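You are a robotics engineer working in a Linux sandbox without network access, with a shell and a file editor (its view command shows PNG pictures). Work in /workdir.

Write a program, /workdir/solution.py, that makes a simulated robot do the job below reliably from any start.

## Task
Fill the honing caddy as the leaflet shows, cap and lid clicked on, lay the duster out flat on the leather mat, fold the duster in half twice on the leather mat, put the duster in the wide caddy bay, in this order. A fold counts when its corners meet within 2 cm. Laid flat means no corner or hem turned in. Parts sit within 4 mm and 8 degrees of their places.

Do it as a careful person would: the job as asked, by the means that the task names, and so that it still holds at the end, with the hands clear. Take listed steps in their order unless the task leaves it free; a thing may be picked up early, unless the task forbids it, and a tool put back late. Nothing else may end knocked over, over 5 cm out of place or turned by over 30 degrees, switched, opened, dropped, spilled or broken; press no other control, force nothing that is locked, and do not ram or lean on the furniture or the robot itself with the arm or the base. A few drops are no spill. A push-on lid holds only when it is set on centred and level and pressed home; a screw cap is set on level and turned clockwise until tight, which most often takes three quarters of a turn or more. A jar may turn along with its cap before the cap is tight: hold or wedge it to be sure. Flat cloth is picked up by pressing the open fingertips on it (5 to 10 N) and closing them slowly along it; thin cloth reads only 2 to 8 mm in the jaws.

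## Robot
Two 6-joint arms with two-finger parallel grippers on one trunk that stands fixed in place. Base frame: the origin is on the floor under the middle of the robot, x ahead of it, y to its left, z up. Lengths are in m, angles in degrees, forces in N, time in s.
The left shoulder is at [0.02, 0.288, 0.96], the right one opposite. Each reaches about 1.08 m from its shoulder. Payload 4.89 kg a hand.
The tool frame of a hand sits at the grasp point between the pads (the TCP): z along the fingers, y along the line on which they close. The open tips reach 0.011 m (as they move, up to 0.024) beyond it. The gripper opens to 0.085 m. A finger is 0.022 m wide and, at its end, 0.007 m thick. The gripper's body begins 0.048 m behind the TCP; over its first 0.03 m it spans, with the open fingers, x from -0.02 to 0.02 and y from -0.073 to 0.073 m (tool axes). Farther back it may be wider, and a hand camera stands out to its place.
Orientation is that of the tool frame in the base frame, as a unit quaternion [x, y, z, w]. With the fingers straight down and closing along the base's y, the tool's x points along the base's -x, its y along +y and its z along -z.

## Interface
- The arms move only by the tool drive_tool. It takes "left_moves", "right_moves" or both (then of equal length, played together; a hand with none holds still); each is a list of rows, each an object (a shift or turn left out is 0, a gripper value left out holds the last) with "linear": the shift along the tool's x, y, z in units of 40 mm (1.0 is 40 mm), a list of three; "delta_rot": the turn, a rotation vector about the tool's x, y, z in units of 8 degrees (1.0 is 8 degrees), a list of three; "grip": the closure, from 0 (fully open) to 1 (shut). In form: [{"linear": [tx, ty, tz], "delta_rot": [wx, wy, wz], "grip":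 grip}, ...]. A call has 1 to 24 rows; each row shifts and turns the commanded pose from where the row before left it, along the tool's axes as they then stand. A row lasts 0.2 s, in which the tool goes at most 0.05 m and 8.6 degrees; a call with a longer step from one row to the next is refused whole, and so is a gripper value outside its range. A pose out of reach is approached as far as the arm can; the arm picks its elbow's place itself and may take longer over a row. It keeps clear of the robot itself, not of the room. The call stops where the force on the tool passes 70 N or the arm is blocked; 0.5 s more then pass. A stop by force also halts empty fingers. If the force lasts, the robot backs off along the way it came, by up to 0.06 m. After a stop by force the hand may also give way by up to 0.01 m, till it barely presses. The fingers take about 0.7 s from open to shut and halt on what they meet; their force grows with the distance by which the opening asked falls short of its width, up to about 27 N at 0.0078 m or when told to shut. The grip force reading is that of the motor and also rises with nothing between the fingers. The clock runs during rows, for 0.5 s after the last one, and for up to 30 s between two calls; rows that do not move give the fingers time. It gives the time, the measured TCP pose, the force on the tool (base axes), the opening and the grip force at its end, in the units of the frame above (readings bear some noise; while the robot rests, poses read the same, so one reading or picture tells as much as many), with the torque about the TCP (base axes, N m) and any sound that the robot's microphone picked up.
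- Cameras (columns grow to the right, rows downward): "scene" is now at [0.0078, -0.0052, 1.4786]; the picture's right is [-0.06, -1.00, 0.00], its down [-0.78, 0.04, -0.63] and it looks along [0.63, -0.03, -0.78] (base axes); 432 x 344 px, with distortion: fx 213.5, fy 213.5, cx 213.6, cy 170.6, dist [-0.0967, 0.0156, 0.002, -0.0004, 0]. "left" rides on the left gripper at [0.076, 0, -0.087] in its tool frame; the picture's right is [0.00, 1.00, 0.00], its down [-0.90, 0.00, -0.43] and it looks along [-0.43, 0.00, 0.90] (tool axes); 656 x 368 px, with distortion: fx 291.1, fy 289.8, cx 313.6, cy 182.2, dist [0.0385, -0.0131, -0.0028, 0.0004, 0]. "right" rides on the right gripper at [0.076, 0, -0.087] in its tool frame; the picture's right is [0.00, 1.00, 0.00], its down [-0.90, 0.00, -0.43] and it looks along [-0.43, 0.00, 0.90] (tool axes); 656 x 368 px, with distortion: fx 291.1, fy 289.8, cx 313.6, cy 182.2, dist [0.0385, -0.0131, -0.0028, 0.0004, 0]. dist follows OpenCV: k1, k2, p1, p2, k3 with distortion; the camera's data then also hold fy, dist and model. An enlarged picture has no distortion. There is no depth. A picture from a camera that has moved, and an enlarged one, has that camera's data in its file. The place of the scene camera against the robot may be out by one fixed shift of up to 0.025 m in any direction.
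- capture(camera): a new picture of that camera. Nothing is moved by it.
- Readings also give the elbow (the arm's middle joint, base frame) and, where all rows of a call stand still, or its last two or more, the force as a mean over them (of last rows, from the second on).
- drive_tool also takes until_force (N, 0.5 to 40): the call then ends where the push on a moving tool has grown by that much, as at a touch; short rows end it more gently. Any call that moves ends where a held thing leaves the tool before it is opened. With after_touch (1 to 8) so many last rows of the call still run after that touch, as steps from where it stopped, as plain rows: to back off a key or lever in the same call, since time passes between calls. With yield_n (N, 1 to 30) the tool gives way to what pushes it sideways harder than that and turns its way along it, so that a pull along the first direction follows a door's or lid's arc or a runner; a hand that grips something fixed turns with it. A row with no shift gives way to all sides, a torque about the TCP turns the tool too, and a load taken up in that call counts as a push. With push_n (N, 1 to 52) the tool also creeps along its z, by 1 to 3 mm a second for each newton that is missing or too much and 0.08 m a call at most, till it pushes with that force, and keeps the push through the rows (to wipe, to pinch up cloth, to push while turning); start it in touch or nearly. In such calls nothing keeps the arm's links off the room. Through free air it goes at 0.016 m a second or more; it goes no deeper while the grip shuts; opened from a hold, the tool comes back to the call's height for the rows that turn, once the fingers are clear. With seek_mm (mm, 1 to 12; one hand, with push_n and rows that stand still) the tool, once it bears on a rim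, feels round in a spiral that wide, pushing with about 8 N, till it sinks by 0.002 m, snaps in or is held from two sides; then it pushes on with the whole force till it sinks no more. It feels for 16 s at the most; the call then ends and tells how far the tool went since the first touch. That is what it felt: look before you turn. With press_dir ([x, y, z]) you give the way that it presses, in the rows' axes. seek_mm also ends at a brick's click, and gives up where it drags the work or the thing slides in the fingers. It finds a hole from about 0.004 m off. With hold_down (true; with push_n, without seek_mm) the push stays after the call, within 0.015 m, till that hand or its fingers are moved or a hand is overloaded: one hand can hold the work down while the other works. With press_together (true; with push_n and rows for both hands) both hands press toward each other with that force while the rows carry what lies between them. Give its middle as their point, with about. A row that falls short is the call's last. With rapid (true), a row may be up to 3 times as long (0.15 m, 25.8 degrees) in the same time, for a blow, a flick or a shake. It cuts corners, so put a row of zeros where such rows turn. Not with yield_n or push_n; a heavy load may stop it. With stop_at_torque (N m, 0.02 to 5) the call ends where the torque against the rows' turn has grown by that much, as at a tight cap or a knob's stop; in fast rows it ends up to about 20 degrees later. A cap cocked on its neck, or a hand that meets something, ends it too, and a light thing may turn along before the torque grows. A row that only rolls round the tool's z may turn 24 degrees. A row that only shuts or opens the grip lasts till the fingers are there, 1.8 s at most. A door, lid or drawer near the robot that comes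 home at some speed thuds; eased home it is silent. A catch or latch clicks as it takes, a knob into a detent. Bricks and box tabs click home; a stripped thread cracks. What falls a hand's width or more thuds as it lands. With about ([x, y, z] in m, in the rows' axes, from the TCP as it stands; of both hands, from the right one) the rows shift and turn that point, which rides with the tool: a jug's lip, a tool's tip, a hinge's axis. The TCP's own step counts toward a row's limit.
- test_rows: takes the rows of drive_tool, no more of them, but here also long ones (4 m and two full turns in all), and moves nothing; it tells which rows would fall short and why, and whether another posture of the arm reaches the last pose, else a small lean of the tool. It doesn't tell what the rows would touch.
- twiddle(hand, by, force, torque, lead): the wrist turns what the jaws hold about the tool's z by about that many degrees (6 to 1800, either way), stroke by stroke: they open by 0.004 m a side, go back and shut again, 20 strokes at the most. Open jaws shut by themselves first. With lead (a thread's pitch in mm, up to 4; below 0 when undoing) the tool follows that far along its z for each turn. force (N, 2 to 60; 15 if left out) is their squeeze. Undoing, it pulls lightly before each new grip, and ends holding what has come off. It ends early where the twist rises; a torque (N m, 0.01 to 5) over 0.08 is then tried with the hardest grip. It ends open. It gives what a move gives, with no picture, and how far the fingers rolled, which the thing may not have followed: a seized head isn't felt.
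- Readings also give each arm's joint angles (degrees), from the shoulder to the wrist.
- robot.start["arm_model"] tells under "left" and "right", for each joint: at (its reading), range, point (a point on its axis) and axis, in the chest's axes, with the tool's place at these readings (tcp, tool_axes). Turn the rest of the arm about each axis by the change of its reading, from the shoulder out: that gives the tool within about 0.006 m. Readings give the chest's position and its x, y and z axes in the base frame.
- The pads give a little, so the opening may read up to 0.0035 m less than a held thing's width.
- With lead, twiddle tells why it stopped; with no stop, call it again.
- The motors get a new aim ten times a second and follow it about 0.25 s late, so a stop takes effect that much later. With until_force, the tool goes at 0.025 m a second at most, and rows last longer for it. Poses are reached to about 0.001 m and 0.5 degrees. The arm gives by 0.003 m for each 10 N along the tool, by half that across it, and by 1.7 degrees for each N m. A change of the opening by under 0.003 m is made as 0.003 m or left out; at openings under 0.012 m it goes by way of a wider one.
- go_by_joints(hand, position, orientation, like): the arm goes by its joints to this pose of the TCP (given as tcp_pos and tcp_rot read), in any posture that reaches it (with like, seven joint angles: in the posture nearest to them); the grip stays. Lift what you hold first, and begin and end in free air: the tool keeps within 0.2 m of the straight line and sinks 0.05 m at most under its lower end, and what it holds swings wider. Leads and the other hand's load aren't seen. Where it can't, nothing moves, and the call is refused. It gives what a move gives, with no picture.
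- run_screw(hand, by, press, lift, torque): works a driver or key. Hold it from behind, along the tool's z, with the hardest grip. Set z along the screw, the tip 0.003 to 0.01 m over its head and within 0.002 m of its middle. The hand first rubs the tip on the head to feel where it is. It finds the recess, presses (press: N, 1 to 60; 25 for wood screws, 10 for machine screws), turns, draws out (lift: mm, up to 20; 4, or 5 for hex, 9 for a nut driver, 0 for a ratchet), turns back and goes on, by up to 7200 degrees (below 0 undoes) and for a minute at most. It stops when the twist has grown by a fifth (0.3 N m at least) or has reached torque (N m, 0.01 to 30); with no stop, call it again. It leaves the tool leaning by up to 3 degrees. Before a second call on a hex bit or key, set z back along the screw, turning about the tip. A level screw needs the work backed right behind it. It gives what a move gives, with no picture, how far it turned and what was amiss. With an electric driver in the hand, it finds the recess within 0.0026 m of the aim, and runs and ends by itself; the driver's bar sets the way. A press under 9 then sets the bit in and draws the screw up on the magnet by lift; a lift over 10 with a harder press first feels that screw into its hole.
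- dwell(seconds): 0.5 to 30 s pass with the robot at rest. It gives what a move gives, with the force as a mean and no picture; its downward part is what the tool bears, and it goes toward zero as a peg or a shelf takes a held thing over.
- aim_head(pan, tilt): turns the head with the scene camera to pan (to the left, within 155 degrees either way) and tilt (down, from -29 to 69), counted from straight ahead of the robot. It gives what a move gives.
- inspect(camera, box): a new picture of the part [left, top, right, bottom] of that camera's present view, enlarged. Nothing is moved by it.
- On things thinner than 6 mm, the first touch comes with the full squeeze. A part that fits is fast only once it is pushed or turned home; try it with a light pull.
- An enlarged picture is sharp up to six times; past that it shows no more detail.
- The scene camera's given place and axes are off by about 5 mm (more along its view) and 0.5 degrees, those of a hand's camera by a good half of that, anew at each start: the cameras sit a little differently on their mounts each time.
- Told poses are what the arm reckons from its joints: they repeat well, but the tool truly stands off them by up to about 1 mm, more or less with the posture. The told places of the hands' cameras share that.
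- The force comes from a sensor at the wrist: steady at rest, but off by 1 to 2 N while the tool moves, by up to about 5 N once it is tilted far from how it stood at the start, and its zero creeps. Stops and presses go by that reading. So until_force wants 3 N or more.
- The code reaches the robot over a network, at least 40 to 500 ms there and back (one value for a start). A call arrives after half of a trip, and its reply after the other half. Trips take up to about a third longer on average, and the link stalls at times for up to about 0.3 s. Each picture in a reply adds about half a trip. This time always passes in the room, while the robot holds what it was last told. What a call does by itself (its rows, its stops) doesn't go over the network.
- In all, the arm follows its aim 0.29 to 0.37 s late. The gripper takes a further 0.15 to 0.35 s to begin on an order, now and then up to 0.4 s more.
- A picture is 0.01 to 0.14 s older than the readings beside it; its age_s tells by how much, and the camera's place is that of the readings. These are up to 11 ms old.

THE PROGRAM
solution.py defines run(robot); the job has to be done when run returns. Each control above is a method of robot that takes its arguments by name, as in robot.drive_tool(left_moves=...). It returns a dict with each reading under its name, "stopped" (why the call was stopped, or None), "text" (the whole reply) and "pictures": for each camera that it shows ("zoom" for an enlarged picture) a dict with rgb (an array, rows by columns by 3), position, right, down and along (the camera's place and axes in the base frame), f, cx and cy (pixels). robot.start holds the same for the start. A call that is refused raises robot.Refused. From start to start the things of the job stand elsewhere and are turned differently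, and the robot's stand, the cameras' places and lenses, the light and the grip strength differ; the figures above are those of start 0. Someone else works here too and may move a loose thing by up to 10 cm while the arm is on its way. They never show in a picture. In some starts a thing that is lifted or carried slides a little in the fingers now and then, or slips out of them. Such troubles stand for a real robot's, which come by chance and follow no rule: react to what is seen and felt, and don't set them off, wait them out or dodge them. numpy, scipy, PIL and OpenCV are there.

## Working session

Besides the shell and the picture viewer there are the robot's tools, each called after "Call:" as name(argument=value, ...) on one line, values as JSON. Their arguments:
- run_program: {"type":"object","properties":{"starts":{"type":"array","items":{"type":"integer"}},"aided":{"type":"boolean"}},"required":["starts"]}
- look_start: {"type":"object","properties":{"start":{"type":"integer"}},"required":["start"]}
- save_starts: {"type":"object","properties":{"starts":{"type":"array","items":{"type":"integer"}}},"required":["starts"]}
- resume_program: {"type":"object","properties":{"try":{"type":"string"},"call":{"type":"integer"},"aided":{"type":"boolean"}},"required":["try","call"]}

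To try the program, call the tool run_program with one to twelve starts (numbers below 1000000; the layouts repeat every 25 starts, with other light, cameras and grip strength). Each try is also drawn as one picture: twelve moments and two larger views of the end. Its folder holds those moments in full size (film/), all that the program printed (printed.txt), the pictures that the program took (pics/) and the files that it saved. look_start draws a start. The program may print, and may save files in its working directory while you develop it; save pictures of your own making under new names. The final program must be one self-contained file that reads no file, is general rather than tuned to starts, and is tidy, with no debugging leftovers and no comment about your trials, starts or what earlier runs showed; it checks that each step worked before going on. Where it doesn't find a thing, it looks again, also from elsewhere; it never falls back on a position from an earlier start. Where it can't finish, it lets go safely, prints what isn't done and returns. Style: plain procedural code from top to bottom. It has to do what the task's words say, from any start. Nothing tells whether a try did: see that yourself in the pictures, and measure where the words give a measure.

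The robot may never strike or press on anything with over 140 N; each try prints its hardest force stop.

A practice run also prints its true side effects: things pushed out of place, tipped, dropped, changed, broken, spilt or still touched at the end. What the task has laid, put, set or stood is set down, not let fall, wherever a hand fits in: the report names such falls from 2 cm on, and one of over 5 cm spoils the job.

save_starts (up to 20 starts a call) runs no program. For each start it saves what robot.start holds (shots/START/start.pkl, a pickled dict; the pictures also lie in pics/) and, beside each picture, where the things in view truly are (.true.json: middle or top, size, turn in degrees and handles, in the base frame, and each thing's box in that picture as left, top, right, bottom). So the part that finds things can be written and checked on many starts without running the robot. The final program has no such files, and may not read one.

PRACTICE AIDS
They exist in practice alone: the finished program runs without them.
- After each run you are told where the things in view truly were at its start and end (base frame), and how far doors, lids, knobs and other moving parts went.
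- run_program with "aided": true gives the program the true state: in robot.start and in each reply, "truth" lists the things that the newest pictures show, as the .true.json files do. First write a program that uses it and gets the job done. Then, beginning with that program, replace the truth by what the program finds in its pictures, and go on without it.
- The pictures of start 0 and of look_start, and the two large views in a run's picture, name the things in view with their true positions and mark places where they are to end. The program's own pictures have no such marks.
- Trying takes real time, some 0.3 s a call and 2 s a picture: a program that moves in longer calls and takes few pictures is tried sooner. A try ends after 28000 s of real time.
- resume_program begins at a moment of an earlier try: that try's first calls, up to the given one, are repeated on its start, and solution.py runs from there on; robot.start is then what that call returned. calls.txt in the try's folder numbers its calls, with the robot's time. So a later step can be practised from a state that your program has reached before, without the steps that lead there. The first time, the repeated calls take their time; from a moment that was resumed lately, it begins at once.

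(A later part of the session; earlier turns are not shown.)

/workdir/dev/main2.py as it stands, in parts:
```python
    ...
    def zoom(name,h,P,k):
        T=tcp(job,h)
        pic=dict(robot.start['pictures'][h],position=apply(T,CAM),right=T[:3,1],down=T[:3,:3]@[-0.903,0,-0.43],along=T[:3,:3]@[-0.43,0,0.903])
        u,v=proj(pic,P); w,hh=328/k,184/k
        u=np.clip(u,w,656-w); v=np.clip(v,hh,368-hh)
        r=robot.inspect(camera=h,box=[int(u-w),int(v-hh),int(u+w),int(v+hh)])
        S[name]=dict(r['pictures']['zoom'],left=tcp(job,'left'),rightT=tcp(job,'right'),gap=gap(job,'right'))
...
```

```bash
cd /workdir && cat src/a_kin.py src/b_move.py src/c_cam.py
```

```text
import functools
import itertools

import cv2
import numpy as np
from scipy import ndimage, optimize, spatial
from scipy.spatial.transform import Rotation

UP = np.array([0.0, 0.0, 1.0])
MIRROR = np.diag([1.0, -1.0, 1.0, 1.0])


# ---------------------------------------------------------------- geometry

def unit(v):
    v = np.asarray(v, float)
    return v / np.maximum(np.linalg.norm(v, axis=-1, keepdims=True), 1e-12)


def norm(v):
    return np.linalg.norm(v, axis=-1)


def wrap(degrees, period=360.0):
    return (degrees + period / 2) % period - period / 2


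def heading(degrees):
    return np.array([np.cos(np.radians(degrees)), np.sin(np.radians(degrees)), 0.0])


def bearing(v):
    return float(np.degrees(np.arctan2(v[1], v[0])))


def pose(place=(0, 0, 0), axes=np.eye(3)):
    T = np.eye(4)
    T[:3, :3], T[:3, 3] = axes, place
    return T


def turn(axis, degrees):
    return Rotation.from_rotvec(unit(axis) * np.radians(degrees)).as_matrix()


def inverse(T):
    return pose(-T[:3, :3].T @ T[:3, 3], T[:3, :3].T)


def apply(T, points):
    return np.asarray(points, float) @ T[:3, :3].T + T[:3, 3]


def shifted(T, by):
    return pose(T[:3, 3] + by, T[:3, :3])


def turn_between(A, B):
    """The rotation vector, in degrees and in A's axes, that takes pose A to pose B."""
    return np.degrees(Rotation.from_matrix(A[:3, :3].T @ B[:3, :3]).as_rotvec())


def blend(A, B, share):
    spin = Rotation.from_rotvec(np.radians(turn_between(A, B)) * share).as_matrix()
    return pose(A[:3, 3] + share * (B[:3, 3] - A[:3, 3]), A[:3, :3] @ spin)


def tool_axes(z, x):
    """Tool axes with the fingers along z and the camera on the side nearest to x."""
    z = unit(z)
    y = unit(np.cross(z, x))
    return np.column_stack([np.cross(y, z), y, z])


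# ---------------------------------------------------------------- the arms

ARM_BASE = np.array([0.06, -0.42, 0.96])
UPPER_ARM, FOREARM, WRIST_SIDE, WRIST_LINK, HAND_LENGTH = 0.425, 0.392, 0.134, 0.1, 0.242
JOINT_LOW = np.array([-170, -95, 5, -66, 15, -172])
JOINT_HIGH = np.array([170, 112, 160, 270, 165, 172])


def solve_arm(hand, T, spare=3.0):
    """The six joint angles for a tool pose, or None where it is out of reach."""
    if hand == "left":
        T = MIRROR @ T @ MIRROR
    z = T[:3, 2]
    wrist = T[:3, 3] - HAND_LENGTH * z - ARM_BASE
    span = np.hypot(wrist[0], wrist[1])
    if span < WRIST_SIDE + 0.05:
        return None
    pan = np.arctan2(wrist[1], wrist[0]) - np.arcsin(WRIST_SIDE / span)
    out, side = np.array([np.cos(pan), np.sin(pan), 0]), np.array([-np.sin(pan), np.cos(pan), 0])
    pitch = np.arctan2(-z @ out, -z[2])
    link = np.cos(pitch) * out - np.sin(pitch) * UP
    knuckle = wrist - WRIST_LINK * link
    a, b = knuckle @ out, knuckle[2]
    cosine = (a * a + b * b - UPPER_ARM ** 2 - FOREARM ** 2) / (2 * UPPER_ARM * FOREARM)
    if abs(cosine) > 1:
        return None
    bend = np.arccos(cosine)
    lift = np.arctan2(a, b) - np.arctan2(FOREARM * np.sin(bend), UPPER_ARM + FOREARM * cosine)
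    roll = np.arctan2(link @ T[:3, 1], -link @ T[:3, 0])
    joints = np.degrees([pan, lift, bend, lift + bend - pitch, np.arccos(np.clip(z @ side, -1, 1)), roll])
    if np.any(joints < JOINT_LOW + spare) or np.any(joints > JOINT_HIGH - spare):
        return None
    return joints


def place_arm(hand, joints):
    """The tool pose for six joint angles, and balls (x, y, z, radius) that fill the arm's links."""
    pan, lift, bend, nod, swing, roll = np.radians(joints)
    out, side = np.array([np.cos(pan), np.sin(pan), 0]), np.array([-np.sin(pan), np.cos(pan), 0])
    pitch = lift + bend - nod
    link, below = np.cos(pitch) * out - np.sin(pitch) * UP, -np.sin(pitch) * out - np.cos(pitch) * UP
    elbow = UPPER_ARM * (np.sin(lift) * out + np.cos(lift) * UP)
    cuff = elbow + FOREARM * (np.sin(lift + bend) * out + np.cos(lift + bend) * UP)
    knuckle = cuff + WRIST_SIDE * side
    wrist = knuckle + WRIST_LINK * link
    z = np.cos(swing) * side + np.sin(swing) * below
    across = np.sin(swing) * side - np.cos(swing) * below
    x, y = np.sin(roll) * across - np.cos(roll) * link, np.cos(roll) * across + np.sin(roll) * link
    T = pose(ARM_BASE + wrist + HAND_LENGTH * z, np.column_stack([x, y, z]))
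    links = [(elbow + 0.16 * side, elbow, 0.07, 3), (elbow, cuff, 0.05, 8), (cuff - 0.025 * side, knuckle, 0.05, 6),
             (knuckle - 0.025 * link, wrist, 0.05, 5), (wrist - 0.025 * z, wrist + 0.07 * z, 0.048, 4)]
    balls = np.vstack([np.column_stack([ARM_BASE + a + np.arange(n)[:, None] / (n - 1) * (b - a), np.full(n, radius)])
                       for a, b, radius, n in links])
    if hand == "left":
        return MIRROR @ T @ MIRROR, balls * [1, -1, 1, 1]
    return T, balls


def tip_reach(opening):
    """How far the fingertips stand beyond the TCP at this opening."""
    return np.sqrt(0.0571 ** 2 - (opening / 2 - 0.0054) ** 2) - 0.0327


@functools.lru_cache(maxsize=None)
def gripper_balls(opening):
    """Balls (x, y, z, radius) that outline the gripper and its camera, in the tool frame."""
    half, tip = 500 * opening, 1000 * tip_reach(opening)
    finger = [(x, half + y, tip - z, 0) for x in (-11, -4, 4, 11) for y in (0.5, 7) for z in (0.5, 9, 18, 27, 36)]
    finger += [(x, half + 12.5, tip - z, 0) for x in (-7, 0, 7) for z in (8, 17, 26, 35)]
    joint, heel, crank = (half + 7, tip - 43), (half + 25, tip - 50), (55 + half / 5, -64 - half / 2)
    for a, b, width, n in ((joint, heel, 9, 3), (joint, (13, -77), 13, 6), (heel, crank, 8, 6)):
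        finger += [(x, y, z, 6.5) for y, z in np.linspace(a, b, n) for x in (-width, 0, width)]
    body = [(0, y, z, 16) for y, z in ((-12, -63), (12, -63), (-26, -80), (0, -80), (26, -80), (-44, -78), (44, -78))]
    body += [(0, 0, -122, 40), (0, 0, -148, 40), (81, 0, -99, 21), (54, 0, -113, 9)]
    return np.vstack([finger, np.array(finger) * [1, -1, 1, 1], body]) / 1000


def moved_balls(T, balls):
    return np.column_stack([apply(T, balls[:, :3]), balls[:, 3]])


def block(T, low, high, is_round=False):
    """A solid: the box between two corners in frame T, or the upright cylinder that fits into it."""
    low, high = np.array(low, float), np.array(high, float)
    return inverse(T @ pose((low + high) / 2)), (high - low) / 2, is_round


def stack_solids(solids):
    return tuple(np.array(column) for column in zip(*solids))


def distance_to(solids, balls):
    frames, halves, is_round = solids
    q = np.abs(balls[:, :3] @ frames[:, :3, :3].transpose(0, 2, 1) + frames[:, None, :3, 3])
    q[is_round, :, 0] = np.hypot(q[is_round, :, 0], q[is_round, :, 1])
    q[is_round, :, 1] = 0
    q -= halves[:, None]
    return float((norm(np.maximum(q, 0)) + np.minimum(q.max(-1), 0) - balls[:, 3]).min())


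def distance_between(balls, others):
    return float((spatial.distance.cdist(balls[:, :3], others[:, :3]) - balls[:, 3:] - others[:, 3]).min())


# ---------------------------------------------------------------- moving

def note(job, reply):
    job["now"] = reply
    return reply


def tcp(job, hand):
    now = job["now"]
    return pose(now[hand + "_tcp_pos"], Rotation.from_quat(now[hand + "_tcp_rot"]).as_matrix())


def gap(job, hand):
    return job["now"][hand + "_finger_gap"]


def force(job, hand):
    return np.array(job["now"][hand + "_contact_force"])


def closure(opening):
    return float(np.clip(1 - opening / 0.085, 0, 1))


def row_between(A, B):
    return {"linear": (A[:3, :3].T @ (B[:3, 3] - A[:3, 3]) / 0.04).tolist(),
            "delta_rot": (turn_between(A, B) / 8).tolist()}


def drive(job, paths, step=0.04, spin=8.0, openings=None, rest=0, **options):
    """Takes each hand through its list of poses in straight lines; tells why it stopped early."""
    last = {hand: tcp(job, hand) for hand in paths}
    rows = {hand: [] for hand in paths}
    for goals in zip(*paths.values()):
        goals = dict(zip(paths, goals))
        count = int(max(1, *(np.ceil(max(norm(T[:3, 3] - last[hand][:3, 3]) / step,
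                                         norm(turn_between(last[hand], T)) / spin))
                             for hand, T in goals.items())))
        for hand, T in goals.items():
            stops = [blend(last[hand], T, k / count) for k in range(count + 1)]
            rows[hand] += [row_between(A, B) for A, B in zip(stops, stops[1:])]
        last = goals
    for hand in paths:
        rows[hand] += [{"linear": [0, 0, 0]} for _ in range(rest)]
        if openings and hand in openings:
            rows[hand][0]["grip"] = closure(openings[hand])
    for first in range(0, len(rows[hand]), 24):
        moves = {hand + "_moves": rows[hand][first:first + 24] for hand in paths}
        reply = note(job, job["robot"].drive_tool(**moves, **options))
        if reply["stopped"]:
            return reply["stopped"]
    return None


def grip(job, hand, opening):
    note(job, job["robot"].drive_tool(**{hand + "_moves": [{"grip": closure(opening)}, {"linear": [0, 0, 0]}]}))
    return gap(job, hand)


def joints_of(job, hand):
    return np.delete(np.array(job["now"][hand + "_joint angles"], float), 2)


def other(hand):
    return "left" if hand == "right" else "right"


def arm_balls(hand, joints, opening):
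    T, links = place_arm(hand, joints)
    return np.vstack([links, moved_balls(T, gripper_balls(round(opening, 3)))])


def sweep(stops):
    """Joint angles in small steps through a list of postures."""
    legs = [np.linspace(a, b, 2 + int(np.max(np.abs(b - a) / [2.5, 2.5, 5, 6, 6, 8])))[1:] for a, b in zip(stops, stops[1:])]
    return np.vstack(legs)


def find_route(job, hand, goal, opening, solids, load=None):
    """Tool poses that lead to the goal clear of the room, the things and the other arm, or None."""
    here, there = joints_of(job, hand), solve_arm(hand, goal, spare=0)
    if there is None:
        return None
    mate = arm_balls(other(hand), joints_of(job, other(hand)), gap(job, other(hand)))
    mate = mate[mate[:, 3] > 0.005]

    def room(joints):
        balls = arm_balls(hand, joints, opening)
        if load is not None:
            balls = np.vstack([balls, moved_balls(place_arm(hand, joints)[0], load)])
        return min(distance_to(solids, balls), distance_between(balls[::2], mate) - 0.01)

    def raised(joints, by):
        return joints - by * np.array([0, 1.3, -0.6, 0.7, 0, 0])

    ends = min(room(here), room(there))
    best, best_path = min(0.002, ends - 0.002), None
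    for first, last in sorted(itertools.product((0, 3, 7, 13, 21), repeat=2), key=sum):
        path = sweep([here, raised(here, first), raised(there, last), there])
        if np.any(path < JOINT_LOW - 3) or np.any(path > JOINT_HIGH + 3):
            continue
        least = np.inf
        for joints in path[np.argsort(np.arange(len(path)) % 4, kind="stable")]:
            least = min(least, room(joints))
            if least <= best:
                break
        if least > best:
            best, best_path = least, path
        if best > min(0.02, ends - 0.002) and best_path is not None:
            break
    if best_path is None:
        return None
    return [place_arm(hand, joints)[0] for joints in best_path[:-1]] + [goal]


def thinned(start, path, step, spin):
    """The path redrawn as poses that lie one full row apart."""
    path = [start] + path
    lengths = [max(norm(B[:3, 3] - A[:3, 3]) / step, norm(turn_between(A, B)) / spin, 1e-6) for A, B in zip(path, path[1:])]
    marks = np.concatenate([[0], np.cumsum(lengths)])
    places = np.interp(np.linspace(0, marks[-1], int(marks[-1]) + 2)[1:-1], marks, np.arange(len(path)))
    return [blend(path[int(k)], path[int(k) + 1], k % 1) for k in places] + [path[-1]]


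def travel(job, hand, goal, opening=None, load=None, ignore=(), rest=1):
    """Takes a hand through free air to the goal; tells whether it got there."""
    width = gap(job, hand) if opening is None else opening
    path = find_route(job, hand, goal, width, obstacles(job, ignore), load)
    if path is None:
        return False
    pace = 1.0 if load is not None else 1.8
    path = thinned(tcp(job, hand), path, 0.046 * pace, 8.0 * pace)
    drive(job, {hand: path}, step=0.049 * pace, spin=8.5 * pace, rest=rest, rapid=pace > 1,
          openings=None if opening is None else {hand: opening})
    return norm(tcp(job, hand)[:3, 3] - goal[:3, 3]) < 0.008 and norm(turn_between(tcp(job, hand), goal)) < 4


# ---------------------------------------------------------------- cameras

CAMERA_MOUNT = pose([0.0762, 0, -0.0866], np.array([[0, 1, 0], [-0.9028, 0, -0.43], [-0.43, 0, 0.9028]]).T)


def told_camera_pose(picture):
    axes = np.column_stack([picture["right"], picture["down"], picture["along"]])
    return pose(picture["position"], Rotation.from_matrix(axes).as_matrix())


def project(view, points):
    q = apply(inverse(view["pose"]), points)
    return q[..., :2] / np.maximum(q[..., 2:], 1e-3) * view["f"] + view["centre"]


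def rays(view, pixels):
    flat = (np.asarray(pixels, float) - view["centre"]) / view["f"]
    return unit(np.concatenate([flat, np.ones_like(flat[..., :1])], -1)) @ view["pose"][:3, :3].T


def on_level(view, pixels, height):
    eye, way = view["pose"][:3, 3], rays(view, pixels)
    return eye + way * (height - eye[2]) / np.minimum(way[..., 2:], -1e-3)


def look(job, camera, points=None, margin=1.1):
    """An undistorted picture, enlarged to just hold the given points."""
    lens = job["robot"].start["pictures"][camera]
    size = np.array(lens["rgb"].shape[1::-1])
    middle, half = size / 2, size / 2
    if points is not None:
        told = job["head"] if camera == "scene" else tcp(job, camera) @ CAMERA_MOUNT
        whole = {"pose": told @ job["mount error"][camera], "f": lens["f"], "centre": (lens["cx"], lens["cy"])}
        pixels = np.clip(project(whole, points), 0, size)
        half = half * np.clip(margin * np.max(np.ptp(pixels, axis=0) / size), 1 / 6, 1)
        middle = np.clip((pixels.min(0) + pixels.max(0)) / 2, half, size - half)
    box = np.round([*(middle - half), *(middle + half)]).astype(int).tolist()
    picture = job["robot"].inspect(camera=camera, box=box)["pictures"]["zoom"]
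    told = told_camera_pose(picture)
    return {"camera": camera, "rgb": picture["rgb"], "f": picture["f"], "centre": np.array([picture["cx"], picture["cy"]]),
            "told": told, "pose": told @ job["mount error"][camera],
            "hands": {hand: (tcp(job, hand), gap(job, hand)) for hand in ("left", "right")}}


def box_corners(middle, half):
    return np.array(middle) + np.array(half) * np.array(list(itertools.product((-1, 1), repeat=3)))


def viewing_pose(points, sight, distance, camera_side):
    """The tool pose whose camera sees the points along this line of sight, as clear of the fingers as may be."""
    eye, axes = np.mean(points, axis=0) - distance * unit(sight), tool_axes(sight, camera_side)
    seen = (points - eye) @ axes
    axes = axes @ turn([0, 1, 0], np.clip(np.degrees(np.arctan2(seen[:, 0], seen[:, 2])).max() - 4, 16, 25))
    return pose(eye - axes @ CAMERA_MOUNT[:3, 3], axes)


def go_and_look(job, hand, points, distance, sight=-UP, camera_side=None):
    """A picture of the points, taken from as near to the wished line of sight as the arm gets."""
    target, solids = np.mean(points, axis=0), obstacles(job)
    outward = unit((target - ARM_BASE * [1, 1 if hand == "right" else -1, 1]) * [1, 1, 0])
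    camera_side = -job["bench"][:3, 1] if camera_side is None else camera_side
    for lean, swing in itertools.product((0, 0.12, 0.25, 0.4, 0.6, 0.8, 1.1, 1.5), (0, 30, -30, 60)):
        T = viewing_pose(points, unit(sight) + lean * turn(UP, swing) @ outward, distance, camera_side)
        joints = solve_arm(hand, T, spare=10)
        if joints is not None and distance_to(solids, arm_balls(hand, joints, 0.085)) > 0.02:
            if travel(job, hand, T, opening=0.085, rest=2):
                return look(job, hand, points)
    return None
```

```bash
cd /workdir && cat dev/hook.py dev/clothlib.py dev/survey2.py dev/survey1.py; cat tools/mont.py tools/layouts.py
```

```text
# ---- development hooks
import pickle, time, sys
LOG = []
class Spy:
    def __init__(self, robot):
        self.r = robot; self.start = robot.start; self.Refused = robot.Refused; self.truth = {}; self.n = 0; self.see(robot.start)
        if len(self.start.get('pictures') or {}) < 3:
            self.start = dict(robot.dwell(seconds=0.5)); self.start['pictures'] = {c: robot.capture(camera=c)['pictures'][c] for c in ('scene', 'left', 'right')}
    def see(self, reply):
        for t in reply.get('truth') or []: self.truth[t['name']] = t
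    def __getattr__(self, name):
        def call(**k):
            self.n += 1
            r = getattr(self.r, name)(**k); self.see(r)
            extra = [l for l in r['text'].split('\n') if not l.startswith(('time', 'left_', 'right_', 'chest', 'head', 'left joints', 'right joints', 'taken')) and 'times; it has' not in l]
            if extra: print('   #%d t=%s %s' % (self.n, r.get('time'), ' | '.join(extra).replace("the force on the tool changed by as much as was asked; the commanded pose now lies on the row's line, as far along as the tool got",'touch').replace('; the commanded pose is now the measured one','')[:250]))
            return r
        return call
_look = look
def look(job, camera, points=None, margin=1.1):
    v = _look(job, camera, points, margin)
    r = job['robot']; v['n'] = r.n
    with open('views.pkl', 'ab') as f:
        pickle.dump(dict({k: x for k, x in v.items() if k in ('camera', 'f', 'centre', 'told', 'pose', 'hands', 'n')}, truth=dict(r.truth), by=[sys._getframe(k).f_code.co_name for k in (1, 2)]), f)
    return v
def box(c,r): return np.array(c)+r*np.array(list(itertools.product((-1,1),repeat=3)))
def setup(robot):
    global M,t0
    robot=Spy(robot); t0=time.time()
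    job={'robot':robot,'now':robot.start,'mount error':{c:np.eye(4) for c in('left','right','scene')},'head':told_camera_pose(robot.start['pictures']['scene'])}
    np.set_printoptions(suppress=True,precision=4,linewidth=160)
    M=pose(robot.truth['leather mat']['top'],turn(UP,-45))
    return job,robot
def corners(job): return np.array(job['robot'].truth['duster']['own_corners'])
def state(job): d=job['robot'].truth['duster']; print('  cloth',(apply(inverse(M),d['own_corners'])*1000).round().astype(int).tolist(),d['lies_open'],d['top_z'],'#',job['robot'].n,round(time.time()-t0),job['now']['time'])
def pinch(job,h,p,x,op=0.03,push=8,pics=True,n=8):
    T=pose([p[0],p[1],0.80],tool_axes(-UP,x))
    drive(job,{h:[shifted(T,0.04*UP),shifted(T,-0.02*UP)]},openings={h:op},rest=1)
    if pics: look(job,h,box([p[0],p[1],0.75],0.035))
    tip=0.011+np.sqrt(0.0571**2-(op/2-0.0054)**2)-0.0434
    drive(job,{h:[pose([p[0],p[1],0.745+tip],T[:3,:3])]},step=0.01)
    rows=[{'linear':[0,0,0]}]*6+[{'grip':closure(o)} for o in np.linspace(op,0,n)[1:]]+[{'linear':[0,0,0]}]*2
    note(job,job['robot'].drive_tool(**{h+'_moves':rows},push_n=push))
    s='closed %s %s %s'%(tcp(job,h)[2,3],force(job,h),gap(job,h))
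    if pics: look(job,h,box([p[0],p[1],0.75],0.035))
    drive(job,{h:[T]},step=0.02)
    print(s,gap(job,h))
    return gap(job,h)>0.0003
def obstacles(job,ignore=()):
    B=job['bench']
    return stack_solids([block(B,[-.22,-.345,-.1],[1.3,.26,0]),block(B,[-1,.24,-1],[2,.5,1.5]),block(B,[.17,.04,0],[1.3,.25,.13]),block(B,[.17,.1,0],[1.3,.25,.28]),block(B,[.88,-.3,0],[1.3,.25,.35]),block(B,[.1,-.345,0],[.9,.05,.03]),block(B,[.55,-.345,0],[.9,.05,.1])])
def run(robot):
    job,robot=setup(robot)
    B=job['bench']=shifted(M,-0.003*UP)
    travel(job,'left',pose([0.33,0.36,1.03],tool_axes(-UP,[-1,0,0])))
    travel(job,'right',pose([0.45,-0.6,1.05],tool_axes(-UP,[-1,0,0])))
    look(job,'scene',apply(B,box([0.3,-0.05,0],np.array([.55,.3,0]))))
    look(job,'scene',apply(B,box([0.6,-0.12,0.03],np.array([.22,.22,0.03]))))
    go_and_look(job,'right',apply(B,box([0,0,0],np.array([.2,.2,0]))),0.42)
    go_and_look(job,'right',apply(B,box([-0.06,-0.25,0],np.array([.16,.12,0]))),0.33)
    for u in (0.2,0.43,0.66):
        go_and_look(job,'right',apply(B,box([u,-0.15,0],np.array([.2,.2,0]))),0.44,-UP+0.25*B[:3,1])
    c=robot.truth['honing caddy']; C=pose(c['centre'],turn(UP,c['yaw']))
    P=apply(C,box([0.1,-0.025,0.015],np.array([.075,.075,0])))
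    u,v=B[:3,0],B[:3,1]
    for sight,side in((-UP+0.6*v,-v),(-UP+0.7*u,-u),(-UP-0.1*v,v-0.3*u),(-UP-0.35*u,u-0.3*v)):
        w=go_and_look(job,'right',P,0.25,sight,side)
        print(w and w['pose'][:3,2].round(2),end=' ')
    print(round(time.time()-t0))
    c=corners(job); op,ins=[(0.03,0.02),(0.024,0.016),(0.04,0.016),(0.03,0.012)][int(robot.start['pictures']['scene']['f']*10)%4]; print(op,ins); travel(job,'right',pose([0.45,-0.35,1.0],tool_axes(-UP,[-1,0,0])))
    b2=unit(u+0.75*v); b3=unit(-v)
    travel(job,'left',pose([*c[3][:2],0.85],tool_axes(-UP,turn(UP,-90)@b3)))
    pinch(job,'left',c[3]+ins*b3,turn(UP,-90)@b3,op,pics=False)
    travel(job,'right',pose([*c[2][:2],0.85],tool_axes(-UP,turn(UP,-90)@b2)))
    pinch(job,'right',c[2]+ins*b2,turn(UP,-90)@b2,op,pics=False)
    if min(gap(job,'left'),gap(job,'right'))<0.0003: return
    bl,br=unit(u-v),unit(u+v)
    RL,RR=tool_axes(-UP,turn(UP,-90)@bl),tool_axes(-UP,turn(UP,-90)@br)
    def both(pts,**k): return drive(job,{'left':[pose(apply(M,[a,b+w/2,h+0.024]),RL) for a,b,h,w in pts],'right':[pose(apply(M,[a,b-w/2,h+0.024]),RR) for a,b,h,w in pts]},**k)
    drive(job,{h:[shifted(tcp(job,h),0.24*UP)] for h in('left','right')},step=0.03)
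    both([(0,-0.1,0.27,0.14)],step=0.03,rest=2)
    both([(0,-0.1,0.27,0.23)],step=0.002,until_force=3)
    w=norm((tcp(job,'left')-tcp(job,'right'))[:3,3]); print(w,force(job,'left')@v,force(job,'right')@v)
    look(job,'scene',box(apply(M,[0,-0.1,0.15]),0.13))
    w-=0.005
    both([(0.11,0,0.25,w),(0.12,0,0.22,w),(-0.06,0,0.04,w),(-0.115,0,0.02,w),(-0.112,0,0.001,w)],step=0.02); state(job)
    note(job,robot.drive_tool(**{h+'_moves':[{'grip':closure(o)} for o in (0.015,0.03,0.045)] for h in('left','right')}))
    both([(-0.112,0,0.1,w)]); state(job)
    travel(job,'right',pose([0.45,-0.3,1.0],tool_axes(-UP,[-1,0,0])))
    go_and_look(job,'left',apply(B,box([0,0,0],np.array([.16,.16,0]))),0.38,camera_side=-u)
def obstacles(job,ignore=()):
    B=job['bench']
    return stack_solids([block(B,[-.22,-.345,-.1],[1.3,.26,0]),block(B,[-1,.24,-1],[2,.5,1.5]),block(B,[.17,.04,0],[1.3,.25,.13]),block(B,[.17,.1,0],[1.3,.25,.28]),block(B,[.88,-.3,0],[1.3,.25,.35]),block(B,[.1,-.345,0],[.9,.05,.03]),block(B,[.55,-.345,0],[.9,.05,.1])])
def run(robot):
    job,robot=setup(robot)
    B=job['bench']=shifted(M,-0.003*UP)
    travel(job,'left',pose([0.33,0.36,1.03],tool_axes(-UP,[-1,0,0])))
    travel(job,'right',pose([0.45,-0.6,1.05],tool_axes(-UP,[-1,0,0])))
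    look(job,'scene',apply(B,box([0.3,-0.05,0],np.array([.55,.3,0]))))
    look(job,'scene',apply(B,box([0.6,-0.12,0.03],np.array([.22,.22,0.03]))))
    go_and_look(job,'right',apply(B,box([0,0,0],np.array([.2,.2,0]))),0.42)
    go_and_look(job,'right',apply(B,box([-0.06,-0.25,0],np.array([.16,.1,0]))),0.33)
    for u in (0.2,0.43,0.66):
        go_and_look(job,'right',apply(B,box([u,-0.15,0],np.array([.2,.19,0]))),0.4)
    c=robot.truth['honing caddy']; C=pose(c['centre'],turn(UP,c['yaw']))
    P=apply(C,box([0.1,-0.025,0.015],np.array([.075,.075,0])))
    u,v=B[:3,0],B[:3,1]
    for sight,side in((-UP+0.6*v,-v),(-UP+0.7*u,-u),(-UP-0.1*v,v-0.3*u),(-UP-0.35*u,u-0.3*v)):
        w=go_and_look(job,'right',P,0.25,sight,side)
        print(w and w['pose'][:3,2].round(2),end=' ')
    print(round(time.time()-t0))
import cv2,sys,numpy as np,glob
# usage: mont.py out cols width files...
out,cols,w=sys.argv[1],int(sys.argv[2]),int(sys.argv[3])
ims=[]
for f in sys.argv[4:]:
    im=cv2.imread(f)
    if im is None: continue
    im=cv2.resize(im,(w,int(im.shape[0]*w/im.shape[1])),interpolation=cv2.INTER_AREA if w<im.shape[1] else cv2.INTER_CUBIC)
    p=f.split('/'); lab=(p[-3][-9:]+'/' if len(p)>2 and p[-2] in('pics','film') else (p[-2][-9:]+'/' if len(p)>1 else ''))+p[-1][:-4]
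    cv2.putText(im,lab,(3,13),0,0.45,(0,0,0),3);cv2.putText(im,lab,(3,13),0,0.45,(0,255,255),1)
    ims.append(im)
h=max(i.shape[0] for i in ims)
ims=[np.pad(i,((0,h-i.shape[0]),(0,0),(0,0))) for i in ims]
while len(ims)%cols: ims.append(np.zeros_like(ims[0]))
cv2.imwrite(out,np.vstack([np.hstack(ims[r:r+cols]) for r in range(0,len(ims),cols)]))
import json,glob,pickle,numpy as np,sys
def truth(s):
    T={}
    for f in glob.glob(f'/workdir/shots/{s}/pics/*.true.json'):
        for t in json.load(open(f))['things']: T[t['name']]=t
    return T
if __name__=='__main__':
  for s in map(int,sys.argv[1:]):
    T=truth(s)
    print('---',s)
    for n,t in sorted(T.items()):
        print('  ',n,t.get('centre',t.get('top')),t.get('size'),t.get('yaw'),t.get('tilt'),t.get('lies_open',''),{k:v for k,v in t.items() if k not in('name','centre','top','size','yaw','tilt','box','foot_top_z','corners','own_corners','lies_open')} or '')
```

View /workdir/start0/pics/000_scene.png

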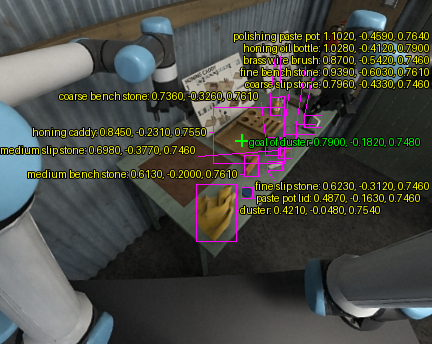

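```bash
cd /workdir && ls runs/014_start3 runs/014_start3/pics && python tools/layouts.py 3 && python tools/mont.py pics/m1.png 3 656 $(ls runs/014_start3/pics/*zoom.png | head -11)
```

```text
runs/014_start3:
calls.txt
film
film.png
pics
printed.txt
solution.py
views.pkl

runs/014_start3/pics:
000_left.json
000_left.png
000_right.json
000_right.png
000_scene.json
000_scene.png
003_zoom.json
003_zoom.png
004_zoom.json
004_zoom.png
007_zoom.json
007_zoom.png
009_zoom.json
009_zoom.png
011_zoom.json
011_zoom.png
014_zoom.json
014_zoom.png
016_zoom.json
016_zoom.png
018_zoom.json
018_zoom.png
021_zoom.json
021_zoom.png
023_zoom.json
023_zoom.png
026_zoom.json
026_zoom.png
--- 3
   brass wire brush [0.96, -0.434, 0.746] [0.013, 0.013, 0.108] -139.0 90  
   coarse bench stone [0.779, -0.276, 0.761] [0.1, 0.014, 0.042] -46.0 0  
   coarse slip stone [0.856, -0.391, 0.746] [0.013, 0.013, 0.075] 0.0 90  
   duster [0.492, 0.023, 0.754] None None None 0.41 {'top_z': 0.788}
   fine bench stone [0.873, -0.358, 0.761] [0.1, 0.014, 0.042] -46.0 0  
   fine slip stone [0.663, -0.233, 0.746] [0.013, 0.013, 0.075] 0.0 90  
   honing caddy [0.903, -0.193, 0.755] [0.35, 0.21, 0.03] -47.0 0  
   honing oil bottle [1.024, -0.451, 0.79] [0.044, 0.044, 0.1] 156.0 0  
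   leather mat [0.721, 0.163, 0.743] [0.306, 0.306] -45.0 None  
   medium bench stone [0.69, -0.197, 0.761] [0.1, 0.014, 0.042] -41.0 0  
   medium slip stone [0.752, -0.324, 0.746] [0.013, 0.013, 0.075] -135.0 90  
   nozzle cap [0.669, -0.046, 0.754] [0.018, 0.018, 0.028] -24.0 0  
   paste pot lid [0.584, -0.115, 0.746] [0.047, 0.047, 0.013] -23.0 0  
   polishing paste pot [1.1, -0.368, 0.764] [0.044, 0.044, 0.048] -112.0 0  
   wide caddy bay [0.853, -0.139, 0.748] [0.184, 0.19] -47.0 None  
```

View /workdir/pics/m1.png

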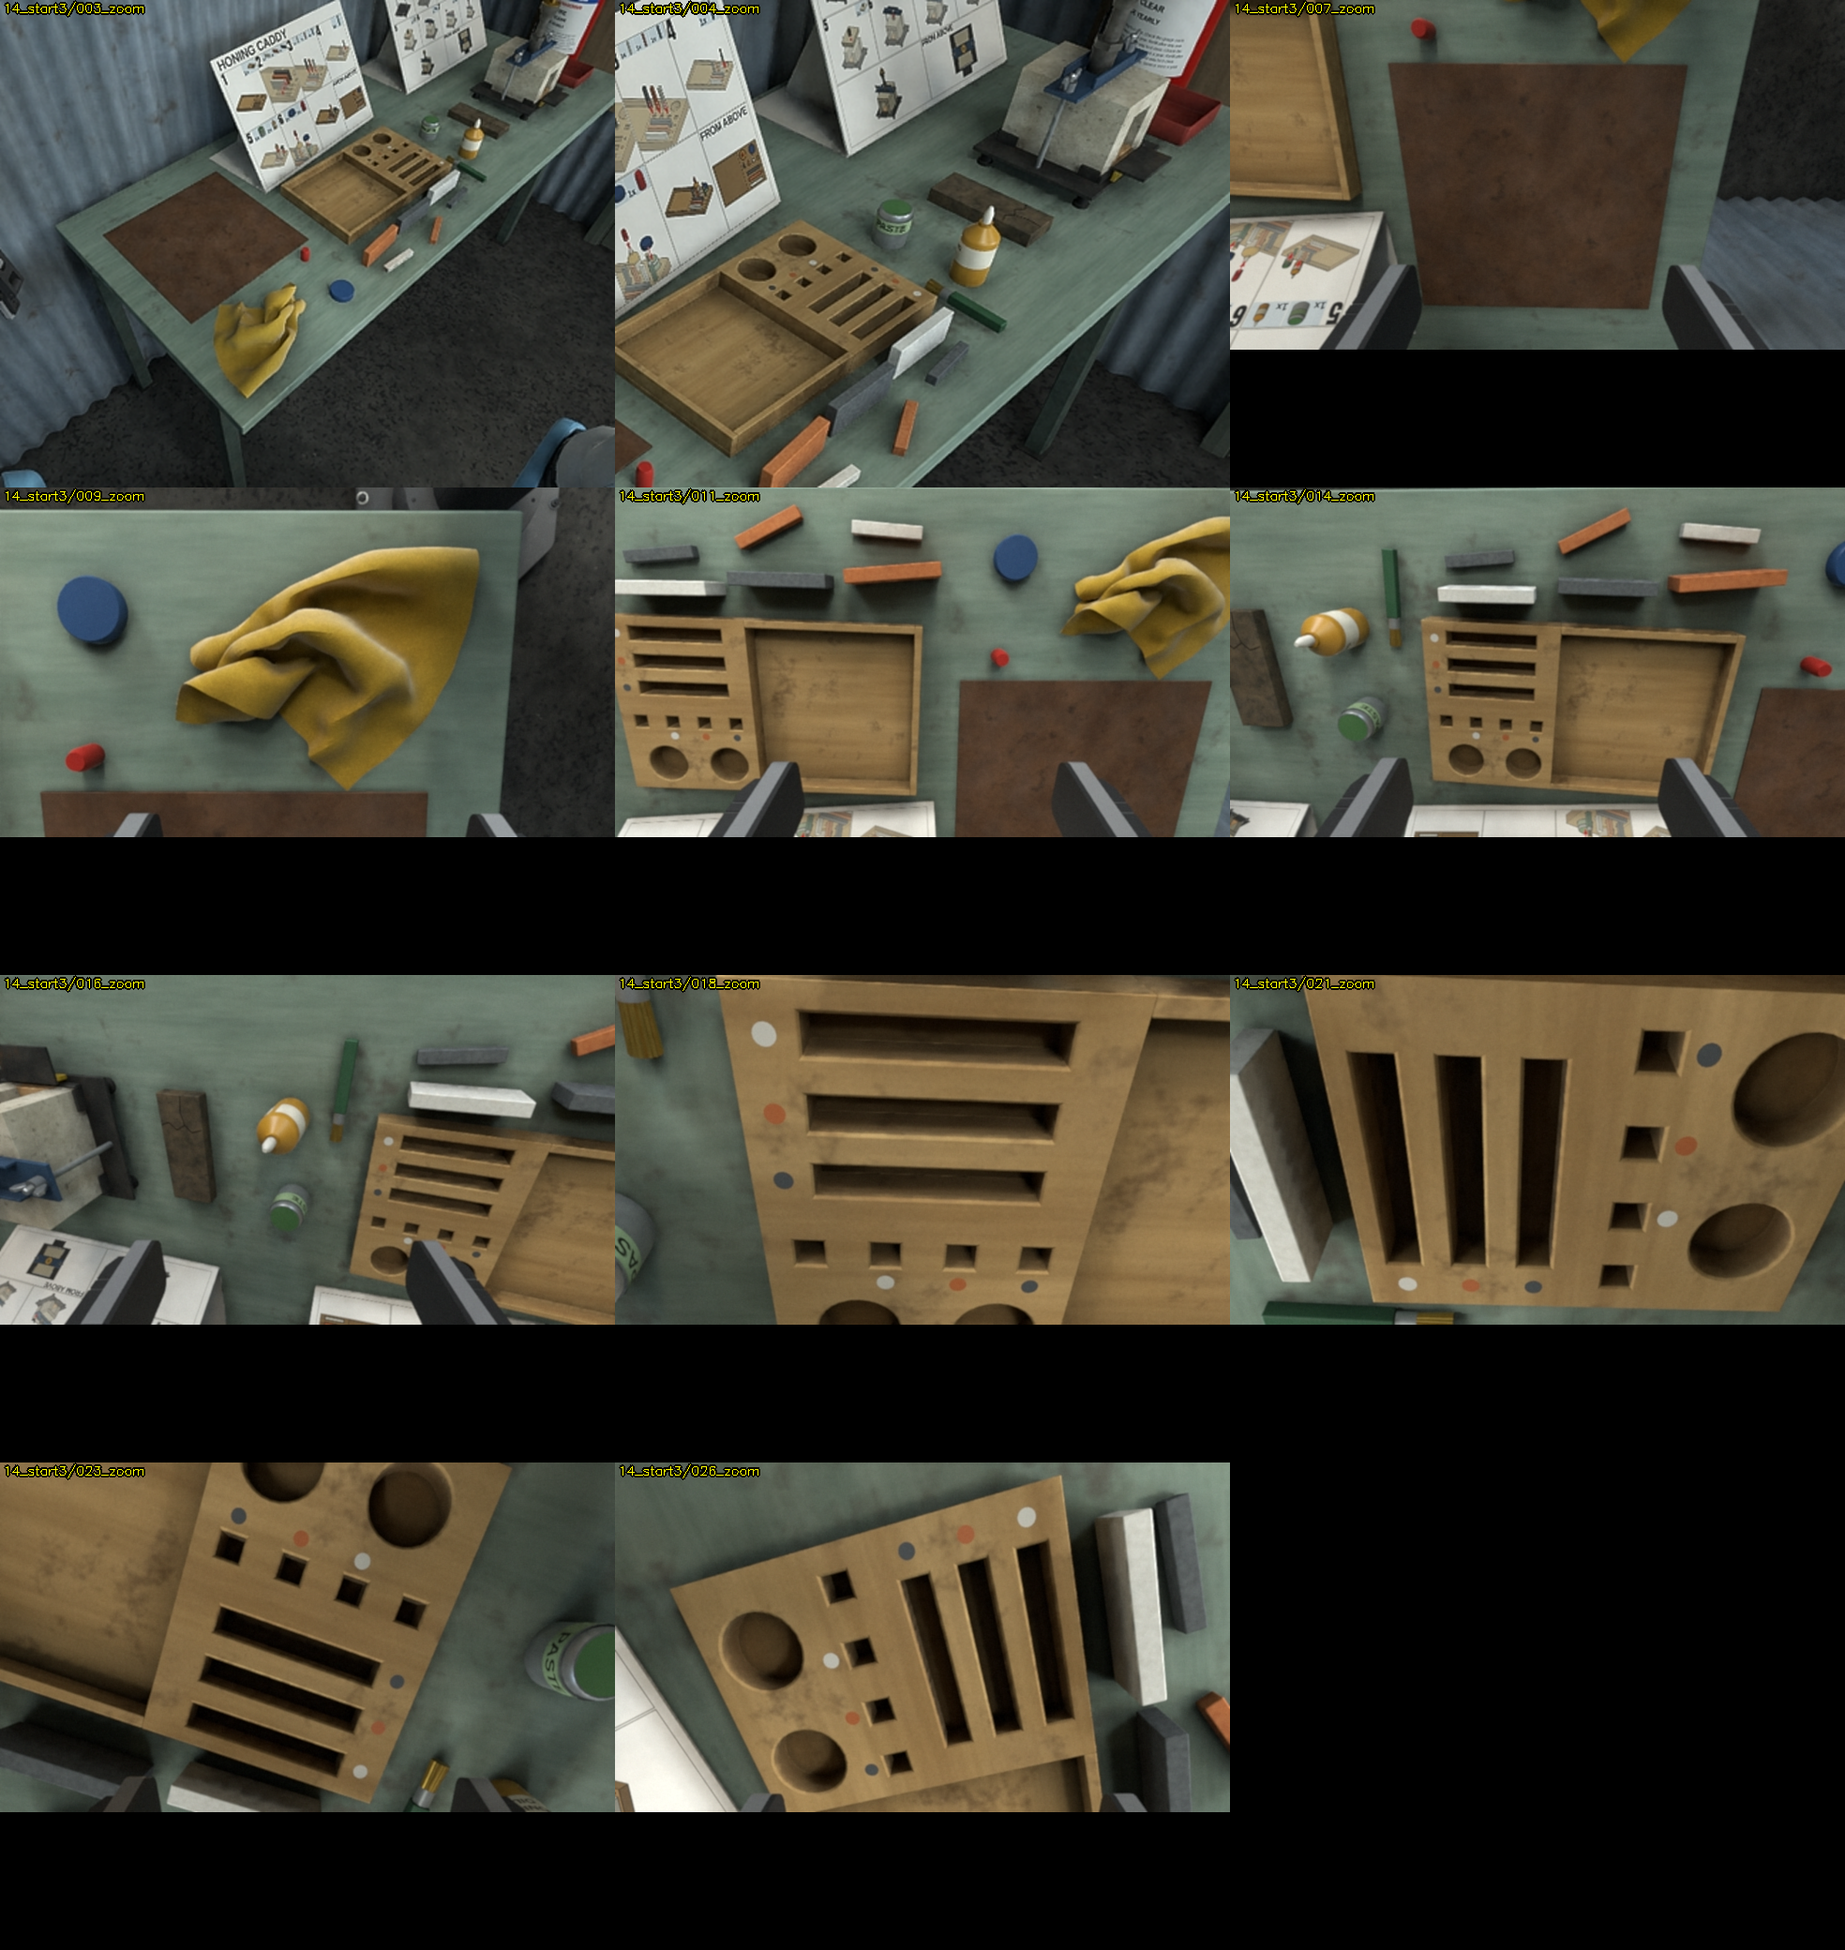

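```bash
cd /workdir && F=""; G=""; for s in 4 7 8 9 10 11 13 17 19 21 24; do F="$F $(ls runs/014_start$s/pics/*zoom.png | sed -n 1p)"; G="$G $(ls runs/014_start$s/pics/*zoom.png | sed -n 6p)"; done; F="$F $(ls runs/011_start2/pics/*zoom.png | sed -n 1p)"; G="$G $(ls runs/011_start2/pics/*zoom.png | sed -n 6p)"; python tools/mont.py pics/m1.png 4 480 $F; python tools/mont.py pics/m2.png 3 640 $G; python -c "
import cv2,glob
for f in sorted(glob.glob('runs/014_start3/pics/*zoom.png')): print(cv2.imread(f).shape,end=' ')"
```

```text
(343, 432, 3) (343, 432, 3) (373, 656, 3) (373, 656, 3) (373, 656, 3) (373, 656, 3) (373, 656, 3) (373, 656, 3) (373, 656, 3) (373, 656, 3) (373, 656, 3) 
```

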